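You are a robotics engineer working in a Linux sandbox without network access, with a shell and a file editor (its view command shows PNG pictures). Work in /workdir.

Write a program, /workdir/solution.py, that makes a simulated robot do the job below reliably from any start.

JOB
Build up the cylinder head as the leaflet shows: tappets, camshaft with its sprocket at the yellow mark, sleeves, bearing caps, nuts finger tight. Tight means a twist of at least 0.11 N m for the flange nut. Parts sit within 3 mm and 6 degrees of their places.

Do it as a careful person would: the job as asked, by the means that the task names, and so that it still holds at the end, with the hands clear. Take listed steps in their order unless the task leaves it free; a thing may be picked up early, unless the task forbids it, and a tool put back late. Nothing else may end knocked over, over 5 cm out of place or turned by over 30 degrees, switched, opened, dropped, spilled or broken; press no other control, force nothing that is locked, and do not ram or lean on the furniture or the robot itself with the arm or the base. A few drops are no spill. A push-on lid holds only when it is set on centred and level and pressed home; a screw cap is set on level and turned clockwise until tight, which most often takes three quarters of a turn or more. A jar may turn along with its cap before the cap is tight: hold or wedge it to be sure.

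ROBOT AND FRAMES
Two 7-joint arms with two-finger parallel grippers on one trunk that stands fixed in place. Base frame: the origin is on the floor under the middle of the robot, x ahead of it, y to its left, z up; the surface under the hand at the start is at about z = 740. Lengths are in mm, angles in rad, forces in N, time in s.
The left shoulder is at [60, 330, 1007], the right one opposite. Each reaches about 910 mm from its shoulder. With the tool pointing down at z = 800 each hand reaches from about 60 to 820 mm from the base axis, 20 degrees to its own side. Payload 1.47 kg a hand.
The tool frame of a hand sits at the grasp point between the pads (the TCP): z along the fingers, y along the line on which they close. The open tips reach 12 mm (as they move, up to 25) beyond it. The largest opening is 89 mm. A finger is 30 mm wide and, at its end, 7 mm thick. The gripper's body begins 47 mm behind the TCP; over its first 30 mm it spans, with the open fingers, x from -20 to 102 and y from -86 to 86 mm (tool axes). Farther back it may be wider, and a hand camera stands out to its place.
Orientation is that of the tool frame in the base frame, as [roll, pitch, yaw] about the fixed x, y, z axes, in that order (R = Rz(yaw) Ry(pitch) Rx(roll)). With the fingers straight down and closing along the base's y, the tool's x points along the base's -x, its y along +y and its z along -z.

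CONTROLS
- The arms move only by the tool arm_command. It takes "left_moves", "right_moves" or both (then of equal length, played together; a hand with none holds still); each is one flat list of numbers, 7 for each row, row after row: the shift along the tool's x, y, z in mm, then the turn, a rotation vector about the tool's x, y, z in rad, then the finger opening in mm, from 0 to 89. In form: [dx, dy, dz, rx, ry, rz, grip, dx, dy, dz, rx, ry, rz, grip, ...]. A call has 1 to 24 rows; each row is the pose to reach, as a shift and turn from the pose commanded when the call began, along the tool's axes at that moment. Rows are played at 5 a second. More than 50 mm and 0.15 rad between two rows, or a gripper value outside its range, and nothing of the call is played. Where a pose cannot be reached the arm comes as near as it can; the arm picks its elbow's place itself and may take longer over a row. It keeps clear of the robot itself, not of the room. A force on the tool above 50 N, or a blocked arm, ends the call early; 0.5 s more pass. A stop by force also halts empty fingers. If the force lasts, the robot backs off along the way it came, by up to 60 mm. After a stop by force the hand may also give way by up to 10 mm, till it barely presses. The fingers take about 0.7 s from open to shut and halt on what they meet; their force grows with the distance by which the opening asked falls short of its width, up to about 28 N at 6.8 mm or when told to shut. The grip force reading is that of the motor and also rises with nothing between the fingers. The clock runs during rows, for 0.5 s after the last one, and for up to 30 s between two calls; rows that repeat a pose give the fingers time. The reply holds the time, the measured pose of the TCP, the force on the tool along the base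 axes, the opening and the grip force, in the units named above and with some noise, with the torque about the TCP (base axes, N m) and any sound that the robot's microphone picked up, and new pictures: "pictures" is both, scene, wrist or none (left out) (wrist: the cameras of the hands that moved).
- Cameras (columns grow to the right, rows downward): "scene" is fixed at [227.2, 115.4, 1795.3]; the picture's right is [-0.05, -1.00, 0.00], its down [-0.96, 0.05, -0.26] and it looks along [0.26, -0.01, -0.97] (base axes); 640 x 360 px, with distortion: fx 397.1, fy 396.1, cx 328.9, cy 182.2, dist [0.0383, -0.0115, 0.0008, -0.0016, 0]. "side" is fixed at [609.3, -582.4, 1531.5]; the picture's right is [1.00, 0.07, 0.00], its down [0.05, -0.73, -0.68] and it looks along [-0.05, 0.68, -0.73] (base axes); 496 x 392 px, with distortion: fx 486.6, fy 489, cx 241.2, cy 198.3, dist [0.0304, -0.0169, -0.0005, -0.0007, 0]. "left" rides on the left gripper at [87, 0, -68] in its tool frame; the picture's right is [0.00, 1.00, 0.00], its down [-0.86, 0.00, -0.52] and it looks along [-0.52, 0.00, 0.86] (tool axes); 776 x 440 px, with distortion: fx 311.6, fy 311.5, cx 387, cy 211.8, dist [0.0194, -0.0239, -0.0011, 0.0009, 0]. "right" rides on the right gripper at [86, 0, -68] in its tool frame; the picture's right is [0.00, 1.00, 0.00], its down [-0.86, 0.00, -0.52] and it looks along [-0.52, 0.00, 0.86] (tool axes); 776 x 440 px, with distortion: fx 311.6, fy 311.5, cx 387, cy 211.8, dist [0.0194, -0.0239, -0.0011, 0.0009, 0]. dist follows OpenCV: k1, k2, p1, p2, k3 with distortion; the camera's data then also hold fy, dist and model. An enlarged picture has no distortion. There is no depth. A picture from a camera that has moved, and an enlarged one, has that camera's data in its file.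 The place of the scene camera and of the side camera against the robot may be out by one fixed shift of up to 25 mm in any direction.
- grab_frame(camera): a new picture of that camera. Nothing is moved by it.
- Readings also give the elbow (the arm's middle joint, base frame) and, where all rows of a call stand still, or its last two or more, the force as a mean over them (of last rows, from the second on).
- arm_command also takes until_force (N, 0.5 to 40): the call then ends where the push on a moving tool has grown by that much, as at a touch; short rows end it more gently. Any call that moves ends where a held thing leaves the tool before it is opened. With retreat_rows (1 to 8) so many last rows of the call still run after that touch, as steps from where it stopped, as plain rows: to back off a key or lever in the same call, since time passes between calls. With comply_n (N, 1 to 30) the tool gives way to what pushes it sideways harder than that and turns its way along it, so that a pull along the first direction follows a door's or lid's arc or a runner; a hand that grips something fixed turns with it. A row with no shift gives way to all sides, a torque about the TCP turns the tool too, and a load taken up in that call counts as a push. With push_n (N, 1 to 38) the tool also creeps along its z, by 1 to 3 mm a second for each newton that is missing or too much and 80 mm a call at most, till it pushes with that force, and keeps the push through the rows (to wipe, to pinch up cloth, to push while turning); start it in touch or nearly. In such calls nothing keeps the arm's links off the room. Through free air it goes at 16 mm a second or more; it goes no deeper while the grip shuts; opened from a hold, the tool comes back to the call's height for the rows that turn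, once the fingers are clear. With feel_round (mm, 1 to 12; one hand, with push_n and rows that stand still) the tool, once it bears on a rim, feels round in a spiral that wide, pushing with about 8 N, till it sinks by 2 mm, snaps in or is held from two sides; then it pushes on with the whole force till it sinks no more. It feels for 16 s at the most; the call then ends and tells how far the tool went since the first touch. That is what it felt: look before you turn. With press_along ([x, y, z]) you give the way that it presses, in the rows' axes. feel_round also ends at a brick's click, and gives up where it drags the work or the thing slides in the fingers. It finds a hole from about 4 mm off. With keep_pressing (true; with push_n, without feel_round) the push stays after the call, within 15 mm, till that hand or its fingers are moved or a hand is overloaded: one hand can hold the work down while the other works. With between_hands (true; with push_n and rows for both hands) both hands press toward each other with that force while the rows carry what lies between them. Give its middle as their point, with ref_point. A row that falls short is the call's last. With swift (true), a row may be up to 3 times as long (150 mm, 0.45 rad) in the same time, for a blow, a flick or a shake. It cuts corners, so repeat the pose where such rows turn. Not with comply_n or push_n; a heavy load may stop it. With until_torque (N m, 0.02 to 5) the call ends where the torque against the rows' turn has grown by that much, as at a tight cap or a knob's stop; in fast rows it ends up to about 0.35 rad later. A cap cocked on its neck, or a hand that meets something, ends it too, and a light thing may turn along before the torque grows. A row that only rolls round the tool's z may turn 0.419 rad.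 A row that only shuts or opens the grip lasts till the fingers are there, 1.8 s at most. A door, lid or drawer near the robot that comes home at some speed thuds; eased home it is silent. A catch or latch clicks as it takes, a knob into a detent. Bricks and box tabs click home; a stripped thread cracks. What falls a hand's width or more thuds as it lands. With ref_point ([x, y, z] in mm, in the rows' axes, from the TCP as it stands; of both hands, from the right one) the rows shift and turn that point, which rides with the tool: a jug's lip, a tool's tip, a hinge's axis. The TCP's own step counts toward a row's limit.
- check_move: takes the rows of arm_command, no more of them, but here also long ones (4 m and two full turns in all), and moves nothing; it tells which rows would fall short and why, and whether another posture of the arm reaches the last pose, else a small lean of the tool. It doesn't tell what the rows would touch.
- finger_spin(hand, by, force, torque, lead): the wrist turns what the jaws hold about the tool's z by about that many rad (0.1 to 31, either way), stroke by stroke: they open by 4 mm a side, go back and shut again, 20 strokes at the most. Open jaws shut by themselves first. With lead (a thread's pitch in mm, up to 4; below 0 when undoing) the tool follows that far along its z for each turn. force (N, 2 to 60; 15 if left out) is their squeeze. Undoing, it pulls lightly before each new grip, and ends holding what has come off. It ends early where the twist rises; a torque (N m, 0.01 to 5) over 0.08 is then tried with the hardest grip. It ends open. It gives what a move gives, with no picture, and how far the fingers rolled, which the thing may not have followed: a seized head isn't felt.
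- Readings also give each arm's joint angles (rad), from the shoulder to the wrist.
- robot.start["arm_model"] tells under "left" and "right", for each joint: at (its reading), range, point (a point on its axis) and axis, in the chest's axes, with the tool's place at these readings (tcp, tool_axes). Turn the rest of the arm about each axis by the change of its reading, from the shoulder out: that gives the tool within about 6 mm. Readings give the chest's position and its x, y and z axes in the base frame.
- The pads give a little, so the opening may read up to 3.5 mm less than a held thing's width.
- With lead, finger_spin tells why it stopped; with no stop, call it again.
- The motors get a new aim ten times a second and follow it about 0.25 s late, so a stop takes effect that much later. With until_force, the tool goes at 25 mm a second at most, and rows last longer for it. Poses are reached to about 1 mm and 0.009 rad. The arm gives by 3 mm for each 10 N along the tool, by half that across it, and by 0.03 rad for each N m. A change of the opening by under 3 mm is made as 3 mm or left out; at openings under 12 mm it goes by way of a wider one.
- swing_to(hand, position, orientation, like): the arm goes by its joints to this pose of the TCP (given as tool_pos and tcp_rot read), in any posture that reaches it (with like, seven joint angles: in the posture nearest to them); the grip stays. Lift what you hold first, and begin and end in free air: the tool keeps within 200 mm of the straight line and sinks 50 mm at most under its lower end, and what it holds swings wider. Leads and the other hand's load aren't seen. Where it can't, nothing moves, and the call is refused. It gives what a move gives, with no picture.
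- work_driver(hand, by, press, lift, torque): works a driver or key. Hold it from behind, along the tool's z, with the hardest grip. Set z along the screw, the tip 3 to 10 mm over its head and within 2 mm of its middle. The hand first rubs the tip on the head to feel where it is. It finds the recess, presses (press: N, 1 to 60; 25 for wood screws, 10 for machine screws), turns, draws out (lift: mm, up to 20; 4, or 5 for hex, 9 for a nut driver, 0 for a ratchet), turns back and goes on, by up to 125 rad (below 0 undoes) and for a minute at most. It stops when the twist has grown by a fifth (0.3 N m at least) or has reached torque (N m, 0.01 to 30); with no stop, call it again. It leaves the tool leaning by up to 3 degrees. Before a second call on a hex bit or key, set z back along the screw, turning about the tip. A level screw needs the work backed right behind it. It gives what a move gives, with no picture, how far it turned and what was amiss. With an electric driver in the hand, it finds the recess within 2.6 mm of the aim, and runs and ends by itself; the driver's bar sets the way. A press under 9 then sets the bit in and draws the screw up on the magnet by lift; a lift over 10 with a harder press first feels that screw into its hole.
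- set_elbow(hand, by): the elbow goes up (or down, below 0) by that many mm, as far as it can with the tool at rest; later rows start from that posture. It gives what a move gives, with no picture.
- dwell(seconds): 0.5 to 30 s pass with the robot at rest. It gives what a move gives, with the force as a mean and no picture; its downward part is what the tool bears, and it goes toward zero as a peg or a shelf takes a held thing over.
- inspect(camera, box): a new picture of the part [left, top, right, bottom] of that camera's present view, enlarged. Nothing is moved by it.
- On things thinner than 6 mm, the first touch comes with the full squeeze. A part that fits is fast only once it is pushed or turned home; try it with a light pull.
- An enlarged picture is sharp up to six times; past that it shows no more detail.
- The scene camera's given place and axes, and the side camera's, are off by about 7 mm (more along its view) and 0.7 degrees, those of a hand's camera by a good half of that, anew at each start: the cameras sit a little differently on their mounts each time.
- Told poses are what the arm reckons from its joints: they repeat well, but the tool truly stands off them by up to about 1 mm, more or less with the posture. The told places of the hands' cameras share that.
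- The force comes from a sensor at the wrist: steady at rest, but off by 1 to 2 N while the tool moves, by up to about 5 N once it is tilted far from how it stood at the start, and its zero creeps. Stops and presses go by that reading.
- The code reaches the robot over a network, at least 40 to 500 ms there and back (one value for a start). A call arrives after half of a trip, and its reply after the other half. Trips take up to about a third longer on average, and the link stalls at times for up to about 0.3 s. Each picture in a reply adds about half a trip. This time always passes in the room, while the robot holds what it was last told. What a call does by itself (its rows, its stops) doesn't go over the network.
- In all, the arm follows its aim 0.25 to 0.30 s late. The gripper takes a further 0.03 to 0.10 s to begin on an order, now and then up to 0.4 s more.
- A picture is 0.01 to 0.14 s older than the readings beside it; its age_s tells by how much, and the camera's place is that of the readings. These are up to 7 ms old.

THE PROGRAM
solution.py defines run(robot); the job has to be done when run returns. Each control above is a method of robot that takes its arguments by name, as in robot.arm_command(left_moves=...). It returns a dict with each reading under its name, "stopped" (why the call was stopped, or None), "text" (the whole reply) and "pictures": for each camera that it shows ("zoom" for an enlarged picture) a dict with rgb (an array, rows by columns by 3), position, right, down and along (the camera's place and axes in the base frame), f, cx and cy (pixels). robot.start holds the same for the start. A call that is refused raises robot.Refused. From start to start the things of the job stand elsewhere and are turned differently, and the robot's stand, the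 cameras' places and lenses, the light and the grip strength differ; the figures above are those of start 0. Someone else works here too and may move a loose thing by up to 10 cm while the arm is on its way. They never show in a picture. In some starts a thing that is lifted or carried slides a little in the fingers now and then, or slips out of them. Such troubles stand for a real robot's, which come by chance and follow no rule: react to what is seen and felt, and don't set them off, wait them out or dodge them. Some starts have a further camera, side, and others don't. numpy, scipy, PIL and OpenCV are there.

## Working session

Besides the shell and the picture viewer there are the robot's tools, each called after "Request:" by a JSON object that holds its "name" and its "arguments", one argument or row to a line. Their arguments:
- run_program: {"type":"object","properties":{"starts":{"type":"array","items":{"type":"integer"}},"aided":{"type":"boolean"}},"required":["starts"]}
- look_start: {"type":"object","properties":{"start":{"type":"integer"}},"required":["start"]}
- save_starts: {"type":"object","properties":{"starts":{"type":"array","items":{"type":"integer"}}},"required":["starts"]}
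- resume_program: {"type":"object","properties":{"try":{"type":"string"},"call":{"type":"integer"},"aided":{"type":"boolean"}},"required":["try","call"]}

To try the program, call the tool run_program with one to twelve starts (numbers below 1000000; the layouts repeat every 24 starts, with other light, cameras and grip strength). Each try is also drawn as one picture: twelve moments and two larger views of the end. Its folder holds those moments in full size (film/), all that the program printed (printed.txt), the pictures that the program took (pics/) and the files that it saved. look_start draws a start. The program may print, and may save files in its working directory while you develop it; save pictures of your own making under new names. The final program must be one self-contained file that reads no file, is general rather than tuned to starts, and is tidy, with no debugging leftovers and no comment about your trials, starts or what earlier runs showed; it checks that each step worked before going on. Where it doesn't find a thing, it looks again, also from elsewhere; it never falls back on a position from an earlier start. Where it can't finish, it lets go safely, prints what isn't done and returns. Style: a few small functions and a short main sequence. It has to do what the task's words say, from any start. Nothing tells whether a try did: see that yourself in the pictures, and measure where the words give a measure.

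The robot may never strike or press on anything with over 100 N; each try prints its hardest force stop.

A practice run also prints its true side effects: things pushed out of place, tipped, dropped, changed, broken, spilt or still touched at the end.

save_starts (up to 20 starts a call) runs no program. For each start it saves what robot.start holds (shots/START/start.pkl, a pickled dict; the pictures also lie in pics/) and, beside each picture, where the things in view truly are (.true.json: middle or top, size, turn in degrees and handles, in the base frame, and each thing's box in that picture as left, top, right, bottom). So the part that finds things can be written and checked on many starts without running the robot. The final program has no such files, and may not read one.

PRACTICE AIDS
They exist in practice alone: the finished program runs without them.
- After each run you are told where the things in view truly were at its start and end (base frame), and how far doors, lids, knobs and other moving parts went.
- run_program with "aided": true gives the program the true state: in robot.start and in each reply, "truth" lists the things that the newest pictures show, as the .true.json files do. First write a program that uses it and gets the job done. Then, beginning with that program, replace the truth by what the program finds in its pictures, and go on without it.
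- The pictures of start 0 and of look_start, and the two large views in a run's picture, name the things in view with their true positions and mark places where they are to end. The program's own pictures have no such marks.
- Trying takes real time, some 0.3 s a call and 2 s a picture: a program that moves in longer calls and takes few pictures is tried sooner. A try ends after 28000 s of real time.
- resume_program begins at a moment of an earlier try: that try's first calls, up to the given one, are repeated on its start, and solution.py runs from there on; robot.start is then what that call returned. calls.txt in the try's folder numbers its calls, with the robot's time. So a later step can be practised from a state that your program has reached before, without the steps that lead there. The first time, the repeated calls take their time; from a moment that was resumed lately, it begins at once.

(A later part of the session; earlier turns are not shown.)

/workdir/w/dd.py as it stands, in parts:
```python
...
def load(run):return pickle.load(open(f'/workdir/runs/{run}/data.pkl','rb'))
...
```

```bash
cd /workdir && cat src/f_work.py src/g_main.py src/zdebug.txt
```

```text
# ---------------------------------------------------------------- picking and placing

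PINCHED = np.array([2, 1, 0.1, 0.005, 0.03, 0.01])    # how far a part can be from where the fingers took it, in tool axes
SLID = np.array([6, 1, 6, 0.005, 0.15, 0.01])         # the same once it has slid between the pads
ON_BENCH = np.array([2, 2, 1, 0.001, 0.001, 0.004])   # how far the head can be from where an arm reckons it
SEATED = np.array([0.25, 0.25, 5, 0.01, 0.01, 0.03])


def look_at(hand, shape, pose):
    size = norm(np.ptp(shape.edges[:, :3], axis=0))
    return hand.look(shape.middle(pose), min(250, 40 + 1.5 * size))


def holds(plan):
    return plan.hand.grip == 0 and -4 < plan.hand.gap - plan.grasp.width < 1.5


def see_loose(cell, plan):
    """The part's exact pose, seen from just above it. One that was seen from two sides after a fall may be hidden now."""
    hand, part, known = plan.hand, plan.part, list(cell.loose)
    take_stock(hand, cell, Overhead(hand.look(), part.middle, 120))
    if cell.loose != known:
        raise Trouble("a part has been moved")
    cell.loose.remove(part)
    view = look_at(hand, part.shape, plan.start)
    pose, score = locate(view, part.shape, plan.start, 8, blockers=within(120, part.middle, cell.solids()))[0]
    if score > 0.38 and norm(to_twist(inv(plan.start) @ pose)[3:]) < 0.3:
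        return pose
    if part in cell.found:
        raise Trouble(f"the {part.shape.name} is no longer where it was")
    return plan.start


def pick(cell, plan):
    """Take the part and lift it."""
    hand, grasp, name = plan.hand, plan.grasp, plan.part.shape.name
    hand.grip = grasp.width + grasp.spare
    hand.travel(raised(plan.start @ grasp.pose, 40))
    plan.start = see_loose(cell, plan)
    hand.settle(raised(plan.start @ grasp.pose, 25))
    if hand.feel(plan.start @ grasp.pose):
        raise Trouble(f"the fingers met something above the {name}")
    hand.set_grip(0)
    if hand.gap > 8 and not plan.part.upright:   # a fallen part may turn in the closing fingers
        plan.grasp = replace(grasp, width=hand.gap)
    if not holds(plan):
        raise Trouble(f"the fingers missed the {name}")
    plan.held = inv(hand.pose) @ plan.start
    hand.move(raised(hand.aim, 20), step=7.0)


def carry(cell, plan, goal):
    """Bring the tool to this pose, keeping the held part low where the arm can."""
    hand, way = plan.hand, plan_way(cell, plan, goal)
    if all(hand.comfort(step) > -2 for step in way):
        hand.move(*way, goal, step=20.0)
    else:
        hand.travel(goal, 20.0)


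def see_held(plan):
    """Measure how the part sits in the fingers now."""
    hand, shape = plan.hand, plan.part.shape
    view = look_at(hand, shape, hand.pose @ plan.held)
    guess, pads = hand.pose @ plan.held, hand.pose @ frame(z=20)
    still, still_score = refine(view, shape, guess, PINCHED, 1.5, axes=pads)
    slid, slid_score = refine(view, shape, refine(view, shape, guess, SLID, 4.0, axes=pads)[0], SLID, 1.0, axes=pads)
    pose, score = (slid, slid_score) if slid_score > still_score + 0.1 and apart(slid, still) > 1.5 else (still, still_score)
    if score < 0.38 or not holds(plan):
        raise Trouble(f"the {shape.name} is not in the fingers as it was taken")
    plan.held = inv(hand.pose) @ pose


def see_head(cell, hand, view, blockers):
    """The head's pose in this picture, which takes out the arm's and the camera's own errors."""
    pose, score = refine(view, HEAD, hand.head, ON_BENCH, 2.0, cell.built(hand.head) + blockers)
    return pose if score > 0.4 else hand.head


def lower(plan):
    """Lower the part onto its seat until it may be let go; tells whether it went that far."""
    hand, release = plan.hand, plan.home[2, 3] + plan.drop
    hand.feel(raised(plan.home, plan.drop))
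    if hand.pose[2, 3] > release + 1.5 and holds(plan):
        hand.feel_round()
    DEBUG("home", (hand.pose - plan.home)[:3, 3], "tool axes", to_twist(inv(plan.home) @ hand.pose)[:3])
    if hand.pose[2, 3] < release - 1.5:
        hand.move(raised(hand.aim, release - hand.aim[2, 3]), step=5.0)
    return hand.pose[2, 3] < release + 1.5 and holds(plan)


def insert(cell, plan):
    """Line the part up over its seat and bring it on."""
    hand, shape = plan.hand, plan.part.shape
    seat, entry = inv(cell.head) @ plan.goal, HANDLING[shape].entry
    plan.home = hand.head @ seat @ inv(plan.held)
    carry(cell, plan, raised(plan.home, entry + 10))
    for _ in range(3):
        see_held(plan)
        head = see_head(cell, hand, hand.look(apply(plan.goal, [0, 0, entry]), 220), shape.placed(hand.pose @ plan.held))
        plan.home = head @ seat @ inv(plan.held)
        hand.settle(raised(plan.home, entry + 3))
        if start_thread(plan) if shape is NUT else lower(plan):
            return
        above = raised(plan.home, entry + 10)
        hand.move(raised(hand.aim, (above - hand.aim)[2, 3]), above, step=7.0)
    raise Trouble(f"the {shape.name} does not go onto its seat")


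def let_go(plan):
    plan.hand.set_grip(plan.grasp.width + 7)
    plan.hand.move(raised(plan.hand.aim, 45), step=10.0)


def set_down(cell, plan):
    """Put the part down at its goal on the bench if it is still held, and open the fingers."""
    try:
        if plan.held is not None and holds(plan):
            tool = plan.goal @ inv(plan.held)
            carry(cell, plan, raised(tool, 25))
            plan.hand.feel(raised(tool, -8), 3.0, 1.5)
    except Trouble:
        if holds(plan):
            raise
    let_go(plan)


def see_seated(cell, seat, likeness=0.45):
    """How far the part stands above its seat, as seen from here or else from either side; infinite if it is not there."""
    hand, shape = cell.at_work, seat.shape
    for side in 0, -120, 120:
        if side:
            hand, poses = vantage(cell, [apply(cell.head, [seat.pose[0, 3] + side, -30, 330])], 0.54)
            hand.travel(poses[0])
        view = hand.look(apply(hand.head @ seat.pose, [0, 0, shape.face]), 250 if shape is CAMSHAFT else 150)
        head = see_head(cell, hand, view, shape.placed(hand.head @ seat.pose))
        blockers = HEAD.placed(head) + cell.built(head)
        guesses = [head @ seat.pose @ frame(z=z, yaw=turn) for z in (0, 4, 8, 14) for turn in (NUT.turns if shape is NUT else [0])]
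        pose, score = max((refine(view, shape, guess, SEATED, 1.5, blockers) for guess in guesses), key=lambda fit: fit[1])
        if score > likeness:
            return (pose - head @ seat.pose)[2, 3]
    return np.inf


def press_home(cell, seat):
    """Press on the part with the finger tips. Gives how far it is then felt or seen to stand above its seat."""
    hand, grasp = plan_press(cell, seat)
    cell.clear_for(hand).grip = 2 * grasp.width
    hand.travel(raised(hand.head @ grasp.pose, 35))
    view = hand.look(apply(hand.head @ seat.pose, [0, 0, 0]), 220)
    tool = see_head(cell, hand, view, seat.shape.placed(hand.head @ seat.pose)) @ grasp.pose
    hand.settle(raised(tool, 25))
    hand.feel(raised(tool, 9))
    hand.set_grip(grasp.width)
    hand.feel(raised(tool, -1))
    for force in 22, 28, 33, 38:
        hand.bear_down(force, tool[2, 3] - 3)
        felt = (hand.pose - tool)[2, 3]
        if felt < 0.8 or hand.gap > grasp.width + 1.7:
            break
    DEBUG("PRESSED", felt.round(1), hand.side, np.degrees(angles_of(tool)).round())
    hand.play(line(hand.aim, hand.pose, 6.0))
    hand.set_grip(2 * grasp.width)
    hand.move(raised(hand.aim, 40), step=10.0)
    return max(felt, see_seated(cell, seat))


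# ---------------------------------------------------------------- turning a nut

PITCH = 1.25
TIGHT = 0.12   # N m beyond what the free thread takes


class Turning:
    """A hand on a nut that is on its stud. Angles count clockwise from where a stroke begins."""

    def __init__(self, plan):
        self.hand, self.grasp = plan.hand, inv(plan.held)
        self.nut = raised(plan.home @ plan.held, (self.hand.aim - plan.home)[2, 3])
        self.angle = heading(plan.home) - heading(self.hand.aim)

    def path(self, angle, push=0.0):
        angles = np.linspace(self.angle, angle, 2 + int(abs(angle - self.angle) / 0.135))[1:]
        return [raised(self.nut, -push - PITCH * a / (2 * np.pi)) @ frame(yaw=-a) @ self.grasp for a in angles]

    def turn(self, by, push=0.0, **options):
        """Turn on, at most to the end of the stroke; tells whether that was stopped."""
        if self.angle > STROKE - 0.03:
            self.grip_anew()
        stopped = self.hand.play(self.path(min(STROKE, self.angle + by), push), **options)
        self.angle = -heading(inv(self.nut) @ self.hand.aim @ inv(self.grasp))
        DEBUG("turn", "a %.1f" % np.degrees(self.angle), (self.hand.pose @ inv(self.grasp))[:3, 3], self.nut[:3, 3], "tw %.2f" % self.twist(), self.hand.reading("wrist_force"), self.hand.gap, self.hand.reading("finger_force"), stopped)
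        return stopped

    def grip_anew(self):
        """Open, go back by one flat and shut again."""
        self.nut = raised(self.nut, -PITCH / 6)
        back = self.path(0.0)
        stopped = self.hand.play([self.hand.aim] + back + back[-1:] * 2, [22.0] * (len(back) + 2) + [0.0])
        self.angle = 0.0
        if stopped or not 10 < self.hand.gap < 15.5:
            raise Trouble("the fingers lost the nut")

    def twist(self):
        """The torque on the tool about the stud."""
        lever = (self.hand.pose - self.nut)[:3, 3] / 1000
        return self.hand.reading("torque")[2] + np.cross(lever, self.hand.reading("wrist_force"))[2]


def start_thread(plan):
    """Set the nut on its stud and turn it by one flat; tells whether it then holds against a light pull."""
    hand = plan.hand
    if not hand.feel(raised(plan.home, 1), 4.0, 1.5):
        return False
    Turning(plan).turn(STROKE, push=3.0)
    resting = raised(hand.aim, 2.5)
    hand.play([resting] * 2)
    load = hand.reading("wrist_force")[2]
    hand.play([raised(resting, 4.5)] * 3)
    load -= hand.reading("wrist_force")[2]
    DEBUG("pull", load, (hand.pose - resting)[:3, 3])
    if load > 2:
        hand.play([resting] * 2)
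    return load > 2


def screw_down(plan):
    """Run the started nut down and tighten it; tells whether the twist was reached."""
    hand, turning, free = plan.hand, Turning(plan), [(0.0, 13.0)] * 3
    for _ in range(55):
        snug = turning.turn(STROKE, until_torque=0.15)
        twist, gap = np.median(free, axis=0)
        free.append((turning.twist(), hand.gap))
        if snug or turning.twist() > twist + 0.08:
            twists = []
            for _ in range(5):
                turning.turn(np.radians(4))
                twists.append(turning.twist() - twist)
            DEBUG("TIGHT?", len(free), np.array(twists), "free", twist, gap, hand.gap)
            if np.mean(twists[2:]) > TIGHT or hand.gap > gap + 0.9:
                return np.mean(twists[2:]) > TIGHT
    return False


def tighten(cell, seat, plan):
    """Screw the nut down; where the fingers lose it, take it anew. Gives how far it is then seen to stand above its seat."""
    hand = plan.hand
    for _ in range(4):
        if not holds(plan):
            height = min(see_seated(cell, seat), HANDLING[NUT].entry)
            cell.clear_for(hand).grip = 22.0
            hand.travel(raised(plan.home, 30))
            hand.feel(raised(plan.home, height))
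            hand.set_grip(0)
        try:
            tight = screw_down(plan)
        except Trouble:
            tight = False
        let_go(plan)
        if tight:
            return see_seated(cell, seat)
    raise Trouble("the nut does not get tight")


# ---------------------------------------------------------------- one part from the bench to its seat

def fetch(cell, seat):
    """Bring a part onto the seat; after a step that failed, look about and begin again."""
    for _ in range(14):
        plan = choose(cell, seat)
        cell.clear_for(plan.hand).park()
        try:
            pick(cell, plan)
            if not plan.on_bench:
                insert(cell, plan)
                return plan
        except Trouble:
            plan.goal = plan.start
        slipped = plan.home is not None and not holds(plan) and norm((plan.hand.pose - plan.home)[:2, 3]) < 40
        set_down(cell, plan)
        if slipped and see_seated(cell, seat, 0.58) < HANDLING[seat.shape].entry + 2:
            return plan
        search_for(cell, plan.part.shape, [plan.part.shape.middle(plan.goal)])
    raise Trouble(f"no {seat.shape.name} could be brought onto its seat")


def mount(cell, seat):
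    plan = fetch(cell, seat)
    if seat.shape is NUT:
        height = tighten(cell, seat, plan)
    else:
        let_go(plan)
        height = np.inf if seat.shape is SLEEVE else see_seated(cell, seat)
    for _ in range(2):
        if height > 1.8 and HANDLING[seat.shape].presses:
            height = press_home(cell, seat)
    if height > 3:
        raise Trouble(f"the {seat.shape.name} is not home")
    cell.mounted.append(seat)

# ---------------------------------------------------------------- the job

def get_ready(cell):
    for hand in cell.hands:
        hand.swing_to_rest()
    cell.head = find_head(cell.hands[1])
    for hand in cell.hands[::-1]:
        calibrate(cell.clear_for(hand), cell.head)
    cell.head = cell.hands[0].head


def withdraw(hand):
    """Put down what is still held, right below, and take the hand away."""
    if hand.gap > hand.grip + 3:
        hand.feel(raised(hand.aim, BENCH + 20 - hand.aim[2, 3]), 4.0)
    hand.set_grip(hand.gap + 7)
    hand.park()


def run(robot):
    cell = Cell(robot)
    try:
        get_ready(cell)
        survey(cell)
        for seat in SEATS:
            mount(cell, seat)
            if seat.shape is CAMSHAFT:
                survey(cell)
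    except (Trouble, robot.Refused) as trouble:
        print(f"Stopped: {trouble}. Not done:", ", ".join(seat.shape.name for seat in SEATS[len(cell.mounted):]))
    for hand in cell.hands:
        try:
            withdraw(hand)
        except (Trouble, robot.Refused) as trouble:
            print(f"The {hand.side} hand is not clear: {trouble}")

# ======== debug hooks ========
import pickle,time,sys,base64,traceback,os
np.set_printoptions(precision=2,suppress=True,linewidth=190)
LOG=open('log.txt','w');T0=time.time();CALLS=[0];NPIC=[0];ROBOT=[None]
def log(*a):print(f'[{CALLS[0]}]',*a,file=LOG,flush=True)
DEBUG=log
def tw(p):return to_twist(p)*[1,1,1,57.3,57.3,57.3]
class Counting:
    def __init__(s,r):s.r=r;s.start=r.start;s.Refused=r.Refused
    def __getattr__(s,n):
        f=getattr(s.r,n)
        def g(**k):
            r=f(**k);CALLS[0]+=1;s.last=r;return r
        return g
_vi=View.__init__
def vi(self,picture,correction,fingers=()):
    _vi(self,picture,correction);self.fingers=list(fingers);self.picture=picture;self.correction=correction
View.__init__=vi
_refine=refine
SHOW={'see_held','see_head','see_seated','see_loose'}
def overlay(view,shape,pose,blockers,name):
    im=view.picture['rgb'][:,:,::-1].copy()
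    for u in view.project(shape.visible(pose,view.eye,view.fingers+list(blockers))[0]):
        if abs(u).max()<2000:cv2.circle(im,(int(u[0]*16),int(u[1]*16)),14,(0,255,0),-1,cv2.LINE_AA,4)
    cv2.putText(im,name,(5,15),0,.5,(0,0,255),1);cv2.imwrite(name+'.jpg',im)
def refine(view,shape,guess,slack,span=1.5,blockers=(),axes=None):
    pose,score=_refine(view,shape,guess,slack,span,blockers,axes)
    f=sys._getframe(1);names=[f.f_code.co_name,f.f_back.f_code.co_name]
    who=next((n for n in names if n in SHOW),None)
    if who:
        a=guess if axes is None else axes
        log('  fit',who,shape.name,'d',tw(inv(a)@pose@inv(guess)@a),'score %.2f'%score)
        name='v%04d_%s'%(CALLS[0],who)
        if who=='see_held' or score>getattr(view,'best',-1):
            view.best=score;overlay(view,shape,pose,blockers,name)
            pickle.dump(dict(pic={k:v for k,v in view.picture.items() if k!='rgb'},corr=view.correction,fingers=[(s.pose,s.half,s.radius) for s in view.fingers],
              blockers=[(s.pose,s.half,s.radius) for s in blockers],shape=shape.name,guess=getattr(view,'guess0',guess),pose=pose,axes=axes,png=cv2.imencode('.png',view.picture['rgb'])[1]),open(name+'.pkl','wb'))
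        view.guess0=getattr(view,'guess0',guess)
    return pose,score
_play=Hand.play
def play(self,poses,grips=None,**o):
    r=_play(self,poses,grips,**o);who=sys._getframe(1).f_code.co_name
    if r or who not in('move','turn','grip_anew','set_grip'):log('  play',who,self.side[0],len(poses),'err',(self.pose-poses[-1])[:3,3],'z %.1f'%self.pose[2,3],'F',self.reading('wrist_force'),'T',self.reading('torque'),'gap',self.gap,(self.reply['stopped'] or '')[:75], 'SOUND '+self.reply['text'][self.reply['text'].find('sound'):][:80].replace('\n',' ') if 'sound' in self.reply['text'] else '')
    return r
Hand.play=play
def wrap(name,before=None,after=None):
    f=globals()[name]
    def g(*a,**k):
        if before:before(*a,**k)
        try:r=f(*a,**k)
        except Trouble as e:
            if not getattr(e,'told',0):log('TROUBLE in',name,e);print('TROUBLE',CALLS[0],name,e);e.told=1
            raise
        if after:after(r,*a,**k)
        return r
    globals()[name]=g
def ang(p):return np.degrees(angles_of(p)).round()
wrap('pick',lambda c,p:log('PICK',p.part.shape.name,p.hand.side,'at',p.start[:2,3],ang(p.start@p.grasp.pose),'->',(inv(c.head)@p.goal)[:2,3].round(),ang(p.goal@p.grasp.pose),'drop',p.drop,'comfort %.0f %.0f'%(p.hand.comfort(p.start@p.grasp.pose),p.hand.comfort(p.goal@p.grasp.pose)),'t %.0f'%(time.time()-T0)))
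wrap('insert',None,lambda r,c,p,*a:log('INSERTED joints',p.hand.reading('joint angles')))
wrap('press_home')
def truth(name):return [(t.get('centre'),t.get('tilt')) for t in getattr(ROBOT[0],'last',{}).get('truth',[]) if t['name'].endswith(name)]
wrap('set_down',lambda c,p:log('SETDOWN',p.goal[:3,3],'hand',p.hand.pose[:3,3],p.hand.gap,truth(p.part.shape.name)),lambda r,c,p:log('AFTER',truth(p.part.shape.name)))
wrap('choose')
wrap('see_seated',None,lambda r,*a:log('SEATED',np.round(r,2)))
wrap('calibrate',None,lambda r,h,g:log('CAL',h.side,h.head[:3,3],np.degrees(heading(h.head)).round(2),tw(h.correction)))
wrap('fit_head',None,lambda r,h,g,p:log('  fit_head',h.side,r[1][:3,3],np.degrees(heading(r[1])).round(2),round(r[2],2)))
wrap('take_stock',None,lambda r,h,c,*a:log('STOCK',[(p.shape.name[:3]+('' if p.upright else '~%.0f'%p.pose[2,2]),*p.middle[:2].astype(int).tolist()) for p in c.loose]))
SH={s.name:s for s in(SMALL_TAPPET,LARGE_TAPPET,SLEEVE,CAP,NUT,CAMSHAFT)}
def pack(v):return dict(pic={k:x for k,x in v.picture.items() if k!='rgb'},corr=v.correction,fingers=[(s.pose,s.half,s.radius) for s in v.fingers],png=cv2.imencode('.jpg',v.picture['rgb'],[1,97])[1])
def unpack(d):return View(dict(d['pic'],rgb=cv2.imdecode(d['png'],1)),d['corr'],[Solid(*s) for s in d['fingers']])
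def state(cell):return dict(call=CALLS[0],head=cell.head,found=[(p.shape.name,p.pose) for p in cell.found],loose=[(p.shape.name,p.pose) for p in cell.loose],mounted=[(p.shape.name,p.pose) for p in cell.mounted],rest=[(s.pose,s.half,s.radius) for s in cell.rest],
      at_work=cell.hands.index(cell.at_work),hands=[dict(head=h.head,correction=h.correction,mount=h.mount,grip=h.grip,lens={k:v for k,v in h.lens.picture.items() if k!='rgb'}) for h in cell.hands])
def checkpoint(cell):
    pickle.dump(dict(state(cell),views={k:pack(v) for k,v in cell.views.items()}),open('cp%02d.pkl'%len(cell.mounted),'wb'));log('CHECKPOINT',len(cell.mounted),'call',CALLS[0],'t %.0f'%(time.time()-T0))
def before_mount(c,s):
    checkpoint(c)
    if len(c.mounted)>=STOP:raise SystemExit
wrap('mount',before_mount)
SEEN=[]
_look=Hand.look
def look(self,at=None,width=None):
    v=_look(self,at,width);f=sys._getframe(1);who=f.f_code.co_name
    if who in('examine','look_down','identify','see_loose','find_camshaft') and f.f_locals['cell'].at_work:
        SEEN.append(dict(pack(v),who=who,state=state(f.f_locals['cell']),at=at,lookout=f.f_locals.get('lookout'),shape=getattr(f.f_locals.get('shape'),'name',0),truth=ROBOT[0].last.get('truth'),side=self.side,tool=self.pose,gap=self.gap))
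    return v
Hand.look=look
wrap('examine',None,lambda r,c,s,p:log('EXAMINE',s.name,p.round(),'->',None if r[0] is None else (s.middle(r[0]).round(1),r[0][:3,2].round(2)),'%.2f'%r[1],truth(s.name),'t %.0f'%(time.time()-T0)))
wrap('screw_down');wrap('tighten')
_run=run
def restore(robot):
    st=pickle.loads(base64.b64decode(RESUME));CALLS[0]=st['call']
    robot.start=dict(robot.start);robot.start['pictures']={s:dict(h['lens'],rgb=np.zeros((440,776,3),np.uint8)) for s,h in zip(('left','right'),st['hands'])}
    robot.start.setdefault('chest position',[0,0,1006.9])
    if 'left_tool_pos' not in robot.start or 'right_tool_pos' not in robot.start:
        r=robot.dwell(seconds=.5);robot.start.update({k:v for k,v in r.items() if k!='pictures'})
    cell=Cell(robot);cell.head=st['head'];cell.found=[Part(SH[n],p) for n,p in st['found']];cell.views={k:unpack(d) for k,d in st['views'].items()};cell.at_work=cell.hands[st['at_work']]
    cell.loose=[next((q for q in cell.found if np.array_equal(q.pose,p)),Part(SH[n],p)) for n,p in st['loose']];cell.mounted=[Part(SH[n],p) for n,p in st['mounted']];cell.rest=[Solid(*s) for s in st['rest']]
    for h,d in zip(cell.hands,st['hands']):h.head,h.correction,h.mount,h.grip=d['head'],d['correction'],d['mount'],d['grip']
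    return cell

_carry=carry;RNG=np.random.default_rng()
def carry(cell,plan,goal):
    n=len(cell.mounted);h=plan.hand
    if sys._getframe(1).f_code.co_name=='insert' and n in DROPS:
        DROPS.remove(n);goals=[*plan_way(cell,plan,goal),goal];path=[p for a,b in zip((h.aim,*goals),goals) for p in line(a,b,20.)]
        k=int(RNG.integers(1,min(22,len(path)-1)));at=apply(inv(cell.head),(path[k]@plan.held)[:3,3]).round();log('TESTDROP row',k,'of',len(path),at);print('TESTDROP',CALLS[0],n,at)
        h.play(path[:k+2],[h.grip]*(k-1)+[min(89,h.gap+8)]*3);h.set_grip(0);raise Trouble('test drop')
    return _carry(cell,plan,goal)
def run(robot):
    robot=ROBOT[0]=Counting(robot)
    try:
        if RESUME:
            cell=restore(robot)
            if 'experiment' in globals():return experiment(cell)
            for seat in SEATS[len(cell.mounted):]:
                mount(cell,seat)
                if seat.shape is CAMSHAFT:survey(cell)
            for h in cell.hands:withdraw(h)
        else:_run(robot)
    except SystemExit:pass
    except Trouble as e:log(traceback.format_exc());print('STOPPED',e)
    finally:pickle.dump(SEEN,open('seen.pkl','wb'))
    print('real %.0f s'%(time.time()-T0))
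```

```bash
cd /workdir && cat w/x_right.py && ls runs | tail -20
```

```text
def do(cell,plan):
    cell.clear_for(plan.hand).park();known=[p for p in cell.loose if p is not plan.part]
    try:pick(cell,plan)
    except Trouble:plan.goal=plan.start
    set_down(cell,plan);search_for(cell,plan.part.shape,[plan.part.shape.middle(plan.goal)])
    new=[p for p in cell.loose if p not in known and p.shape is plan.part.shape]
    ROW.append('%s%s>%s want%.1f got%s'%(plan.hand.side[0],ang(plan.start@plan.grasp.pose)[1],ang(plan.goal@plan.grasp.pose)[1],plan.goal[2,2],'%.1f'%new[0].pose[2,2] if new else None))
    return new[0] if new else None
ROW=[]
def run(robot):
    robot=ROBOT[0]=Counting(robot);cell=Cell(robot)
    try:
        get_ready(cell);survey(cell)
        for shape in NUT,SLEEVE,CAP,SMALL_TAPPET:
            q=[p for p in cell.loose if p.shape is shape][0];ROW[:]=[shape.name]
            try:
                plan=plan_laying(cell,q,all_grasps(shape),[(0,shape.laid(frame(pitch=1.35),p)) for p in free_places(cell,q)],drops=(0,4,8,12,16))[1]
                q=plan and do(cell,plan)
                if q and shape is not SLEEVE:
                    plan=plan_laying(cell,q,all_grasps(shape),[(0,shape.laid(frame(pitch=w*2.8),p)) for w in(1,-1) for p in free_places(cell,q)])[1]
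                    q=do(cell,plan) if plan else q
                ROW.append('||')
                for _ in range(5):
                    if not q or q.upright:break
                    plan=plan_righting(cell,q);q=plan and do(cell,plan)
            finally:print(*ROW)
    except Trouble as e:log(traceback.format_exc());print(e)
    finally:pickle.dump(SEEN,open('seen.pkl','wb'))
    print('real %.0f s'%(time.time()-T0))
028_start12
028_start20
028_start21
028_start22
029_start13
029_start15
029_start16
029_start17
029_start19
029_start23
029_start3
029_start9
030_start12
030_start16
030_start21
030_start22
031_start0
031_start13
031_start14
031_start20
```

```bash
cd /workdir && cat w/lg.py; for s in 0 13 14 20; do echo == $s; grep -n -B4 -A1 "left the tool" runs/031_start$s/log.txt | grep -v "fit \|STOCK" | cut -c1-230; done
```

```text
#!/usr/bin/env python3
# lg.py run first last [all]
import sys,re
a,b=int(sys.argv[2]),int(sys.argv[3]);full=len(sys.argv)>4;last=set()
for l in open(f'/workdir/runs/{sys.argv[1]}/log.txt'):
    m=re.match(r'\[(\d+)\]',l);n=int(m[1]) if m else n
    if 'STOCK' in l:
        now=set(eval(l[l.find('STOCK')+6:]));l=f'[{n}] STOCK +{sorted(now-last)} -{sorted(last-now)}';last=now
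    if a<=n<=b and (full or not re.search('  fit|turn a|  play',l)):print(l.rstrip()[:210])
== 0
219-[228]   play <genexpr> l 11 err [ 0.3  -0.   -0.05] z 779.0 F [-0.9  0.3  0.7] T [ 0.04 -0.09  0.12] gap 38.9  
220-[230] SETDOWN [428.89 132.02 770.62] hand [434.2 128.9 798.9] 27.6 [([468.0, 260.0, 754.0], 0), ([419.0, 204.0, 754.0], 0), ([429.0, 124.0, 754.0], 90)]
221:[231]   play move l 14 err [10.07 22.2   5.99] z 802.0 F [-0.7  0.   0. ] T [ 0.02 -0.04  0.07] gap 0.0 stopped in row 1 (left hand): the held thing left the tool; the commanded p 
222-[233] AFTER [([468.0, 260.0, 754.0], 0), ([419.0, 204.0, 754.0], 0), ([430.0, 124.0, 754.0], 90)]
== 13
70-[104]   play settle l 2 err [-0.35 -0.35  0.14] z 794.6 F [-1.6 -0.5  0.3] T [-0.05 -0.07 -0.15] gap 22.4  
71-[105]   play <genexpr> l 11 err [-0.05 -0.55  0.54] z 770.0 F [-1.7 -0.6  0.8] T [-0.08 -0.05 -0.15] gap 22.4  
72-[107] SETDOWN [559.7  125.54 757.05] hand [554.  112.8 790.2] 12.1 [([635.0, 288.0, 748.0], 0), ([559.0, 122.0, 766.0], 90)]
73:[109]   play move l 15 err [-0.12 -0.48  0.49] z 795.2 F [-0.5  0.1  0.1] T [-0.03 -0.07  0.  ] gap 0.0 stopped in row 15 (left hand): the held thing left the tool; the commanded  
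74-[111] AFTER [([635.0, 288.0, 748.0], 0), ([566.0, 104.0, 746.0], 90)]
--
113-[139]   play settle l 2 err [-0.38 -0.69  0.87] z 797.0 F [-1.2 -0.5  0.2] T [ 0.   -0.1  -0.08] gap 22.4  
114-[140]   play <genexpr> l 11 err [-0.48 -0.39  0.57] z 771.7 F [-1.3 -0.4  0.1] T [ 0.   -0.11 -0.08] gap 22.4  
115-[142] SETDOWN [560.78 125.54 757.05] hand [552.6 120.4 791.6] 12.1 [([635.0, 288.0, 748.0], 0), ([555.0, 124.0, 765.0], 90)]
116:[143]   play move l 24 err [-0.38 -0.84  0.37] z 814.6 F [-0.6 -0.3  0.3] T [ 0.   -0.09 -0.04] gap 0.0 stopped in row 24 (left hand): the held thing left the tool; the commanded  
117-[145] AFTER [([635.0, 288.0, 748.0], 0), ([559.0, 113.0, 748.0], 0)]
--
175-[193]   play settle r 2 err [-0.53 -0.83 -0.07] z 794.8 F [ 0.  -0.2  0.6] T [ 0.16  0.17 -0.05] gap 38.8  
176-[194]   play <genexpr> r 11 err [-0.03 -0.03 -0.37] z 769.5 F [-0.1 -0.3  0.6] T [ 0.15  0.15 -0.03] gap 38.8  
177-[196] SETDOWN [543.25  46.29 763.01] hand [535.2  35.6 790. ] 28.1 [([599.0, 181.0, 754.0], 0), ([485.0, 169.0, 754.0], 0), ([543.0, 29.0, 774.0], 180)]
178:[198]   play move r 10 err [-0.61 -0.6  18.84] z 817.6 F [-0.1 -0.3  0.3] T [ 0.05 -0.01 -0.03] gap 0.0 stopped in row 10 (right hand): the held thing left the tool; the commanded 
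179-[200] AFTER [([599.0, 181.0, 754.0], 0), ([485.0, 169.0, 754.0], 0), ([1193.0, 679.0, 179.0], 90)]
== 14
38-[86]   play settle r 2 err [-0.42 -0.11 -0.41] z 797.7 F [-1.7  1.3 -0.2] T [-0.12 -0.15  0.1 ] gap 22.8  
39-[87]   play <genexpr> r 11 err [-0.32 -0.41 -0.71] z 772.4 F [-1.7  1.   0.3] T [-0.04 -0.11  0.13] gap 22.8  
40-[89] SETDOWN [393.67  97.63 742.31] hand [378.3 108.8 792.8] 11.8 [([385.0, 97.0, 766.0], 90), ([511.0, 187.0, 748.0], 0)]
41:[90]   play move r 21 err [-7.67  0.47 19.93] z 813.6 F [-0.4  0.1 -0.2] T [ 0.   -0.06 -0.01] gap 0.0 stopped in row 14 (right hand): the held thing left the tool; the commanded 
42-[92] AFTER [([381.0, 304.0, 8.0], 0), ([511.0, 187.0, 748.0], 0)]
== 20
```

```bash
cd /workdir && tail -12 runs/031_start20/log.txt | cut -c1-220; tail -4 runs/031_start20/calls.txt | cut -c1-400; grep -h PICK runs/031_start*/log.txt | cut -c1-160
```

```text
[21]   fit_head left [484.01 -65.29 747.8 ] -89.71 0.79
[23]   fit_head left [480.87 -68.56 746.6 ] -89.8 0.78
[23] CAL left [483.78 -69.24 740.78] -89.38 [ 2.27 -1.99  5.92  0.03  0.02 -0.37]
[36] STOCK [('cam', 353, -62), ('nut', 287, -225), ('lar', 273, -170), ('lar', 250, -107), ('sma', 285, 26), ('sma', 252, 85), ('sle', 242, 144), ('bea', 427, 170), ('sma', 286, 202)]
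[42] STOCK [('cam', 353, -62), ('nut', 287, -225), ('lar', 273, -170), ('lar', 250, -107), ('sma', 285, 26), ('sma', 252, 85), ('sle', 242, 144), ('bea', 427, 170), ('sma', 286, 202), ('bea', 540, 181), ('sle', 447, 246)
[50] STOCK [('cam', 353, -62), ('nut', 287, -225), ('lar', 273, -170), ('lar', 250, -107), ('sma', 285, 26), ('sma', 252, 85), ('sle', 242, 144), ('bea', 427, 170), ('sma', 286, 202), ('bea', 540, 181), ('sle', 447, 246)
[54] STOCK [('cam', 353, -62), ('nut', 287, -225), ('lar', 273, -170), ('lar', 250, -107), ('sma', 285, 26), ('sma', 252, 85), ('sle', 242, 144), ('bea', 427, 170), ('sma', 286, 202), ('bea', 540, 181), ('sle', 447, 246)
[57] STOCK [('cam', 353, -62), ('nut', 287, -225), ('lar', 273, -170), ('lar', 250, -107), ('sma', 285, 26), ('sma', 252, 85), ('sle', 242, 144), ('bea', 427, 170), ('sma', 286, 202), ('bea', 540, 181), ('sle', 447, 246)
[59] PICK sleeve right at [242.96 144.02] [ -0. -42. -20.] -> [ -24. -211.] [ -0.  35. 120.] drop 16 comfort 58 41 t 139
[62] STOCK [('cam', 353, -62), ('nut', 287, -225), ('lar', 273, -170), ('lar', 250, -107), ('sma', 285, 26), ('sma', 252, 85), ('sle', 242, 144), ('bea', 427, 170), ('sma', 286, 202), ('bea', 540, 181), ('sle', 447, 246)
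[63]   fit see_loose sleeve d [ 0.03 -0.04  0.    0.    0.   -0.  ] score 0.86
[63]   fit see_loose sleeve d [ 0.41 -0.22  0.    0.    0.   -0.  ] score 0.84
61 122.8 s grab_frame
62 123.0 s inspect
63 123.5 s inspect
64 124.5 s arm_command
[56] PICK sleeve left at [554.16 275.95] [  -0.  -42. -100.] -> [-213. -136.] [-0. 35. 40.] drop 16 comfort 64 97 t 131
[77] PICK bearing cap left at [614.71 350.14] [  -0.  -42. -121.] -> [-214. -176.] [-0. 35.  0.] drop 12 comfort 35 98 t 212
[108] PICK bearing cap right at [501.04 297.36] [ -3. -43.   9.] -> [ 164. -196.] [ -0.  28. 140.] drop 12 comfort 35 6 t 348
[127] PICK bearing cap left at [479.73 -73.71] [  0.  19. -43.] -> [-206. -171.] [ -0. -50.  60.] drop 12 comfort 61 7 t 425
[155] PICK bearing cap left at [496.27 291.04] [  1.   1. -30.] -> [-214. -176.] [ -0.   3. -90.] drop 0 comfort 34 32 t 541
[186] PICK bearing cap left at [496.43 301.32] [ 3. 16.  0.] -> [-218. -166.] [ -0. -49. -80.] drop 6 comfort 78 31 t 688
[204] PICK small tappet left at [471.15 104.88] [ -0. -42.  60.] -> [ -57. -245.] [  -0.   35. -100.] drop 8 comfort 52 69 t 756
[223] PICK small tappet left at [431.47 138.64] [-13. -40. -92.] -> [ -48. -247.] [  -0.   28. -100.] drop 4 comfort 38 64 t 817
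[239] PICK small tappet left at [431.41 138.82] [  2. -43.  80.] -> [ -38. -247.] [ -0.  25. -80.] drop 6 comfort 59 76 t 867
[57] PICK sleeve left at [574.47 248.55] [ -0. -42.  80.] -> [-115. -189.] [  -0.   35. -100.] drop 16 comfort 61 75 t 132
[75] PICK sleeve left at [555.62 113.68] [ 0.  9. -9.] -> [-100. -194.] [ -0.  18. -30.] drop 4 comfort 72 93 t 238
[92] PICK sleeve left at [555.39 116.27] [  2. -57.  58.] -> [-110. -191.] [ -0.  10. -80.] drop 6 comfort 46 68 t 303
[99] PICK sleeve left at [555.39 116.27] [  2. -57.  58.] -> [-110. -191.] [ -0.  10. -80.] drop 6 comfort 46 68 t 321
[117] PICK sleeve left at [568.02  99.1 ] [ 1. -6. 24.] -> [-100. -194.] [ -0.   3. -30.] drop 4 comfort 41 61 t 421
[134] PICK sleeve left at [551.93 118.39] [  2. -42.  59.] -> [-110. -190.] [  -0.   25. -100.] drop 6 comfort 55 72 t 490
[151] PICK small tappet left at [543.44  34.82] [ -0. -42.  60.] -> [ -32. -207.] [  -0.   35. -100.] drop 8 comfort 72 75 t 552
[169] PICK small tappet left at [538.28  46.64] [  12.  -56. -110.] -> [ -21. -212.] [ -0.  13. -40.] drop 0 comfort 28 83 t 627
[188] PICK small tappet right at [543.1   30.53] [  0. -57. -40.] -> [ -30. -203.] [-0. 11. 60.] drop 0 comfort 50 62 t 735
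[61] PICK sleeve right at [419.2  166.65] [ -0. -42. -20.] -> [-160. -170.] [ -0.  35. 120.] drop 16 comfort 52 41 t 128
[81] PICK sleeve right at [389.02  91.81] [ -1. -57. -58.] -> [-169. -173.] [-0. 10. 60.] drop 6 comfort 48 80 t 213
[138] PICK small tappet left at [295.65   2.98] [ -0. -42.  40.] -> [-159. -213.] [ -0.  35. -20.] drop 8 comfort 53 99 t 341
[59] PICK sleeve right at [242.96 144.02] [ -0. -42. -20.] -> [ -24. -211.] [ -0.  35. 120.] drop 16 comfort 58 41 t 139
```

```bash
cd /workdir && python3 w/lg.py 031_start14 85 200; python3 - <<'E'
import pickle,cv2,numpy as np
S=pickle.load(open('/workdir/runs/031_start14/seen.pkl','rb'))
for i,s in enumerate(S):
    if s['who']=='identify' and s['state']['call']>90:print(i,s['state']['call'],s['at']);cv2.imwrite('/tmp/id%d.jpg'%i,cv2.imdecode(s['png'],1)[:,:,::-1])
E
```

```text
[89] SETDOWN [393.67  97.63 742.31] hand [378.3 108.8 792.8] 11.8 [([385.0, 97.0, 766.0], 90), ([511.0, 187.0, 748.0], 0)]
[92] AFTER [([381.0, 304.0, 8.0], 0), ([511.0, 187.0, 748.0], 0)]
[96] EXAMINE sleeve [392.  95. 750.] -> None 0.00 [([381.0, 304.0, 8.0], 0), ([511.0, 187.0, 748.0], 0)] t 248
[118] STOCK +[] -[('sle~0', 384, 98)]
[122] STOCK +[] -[]
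[127] STOCK +[] -[]
[132] STOCK +[('sma', 432, 79)] -[]
[136] STOCK +[] -[]
[138] PICK small tappet left at [295.65   2.98] [ -0. -42.  40.] -> [-159. -213.] [ -0.  35. -20.] drop 8 comfort 53 99 t 341
[140] STOCK +[] -[]
[146] SETDOWN [353.84  91.77 753.31] hand [290.4  -0.4 792.9] 28.1 [([370.0, 150.0, 754.0], 0), ([365.0, 23.0, 754.0], 0), ([296.0, 4.0, 774.0], 0)]
[150] AFTER [([370.0, 150.0, 754.0], 0), ([365.0, 23.0, 754.0], 0), ([406.0, 69.0, 754.0], 180)]
40 127 [ 230.27443138 -335.11887033  750.        ]
42 132 [433.25414776  77.68126322 750.        ]
```

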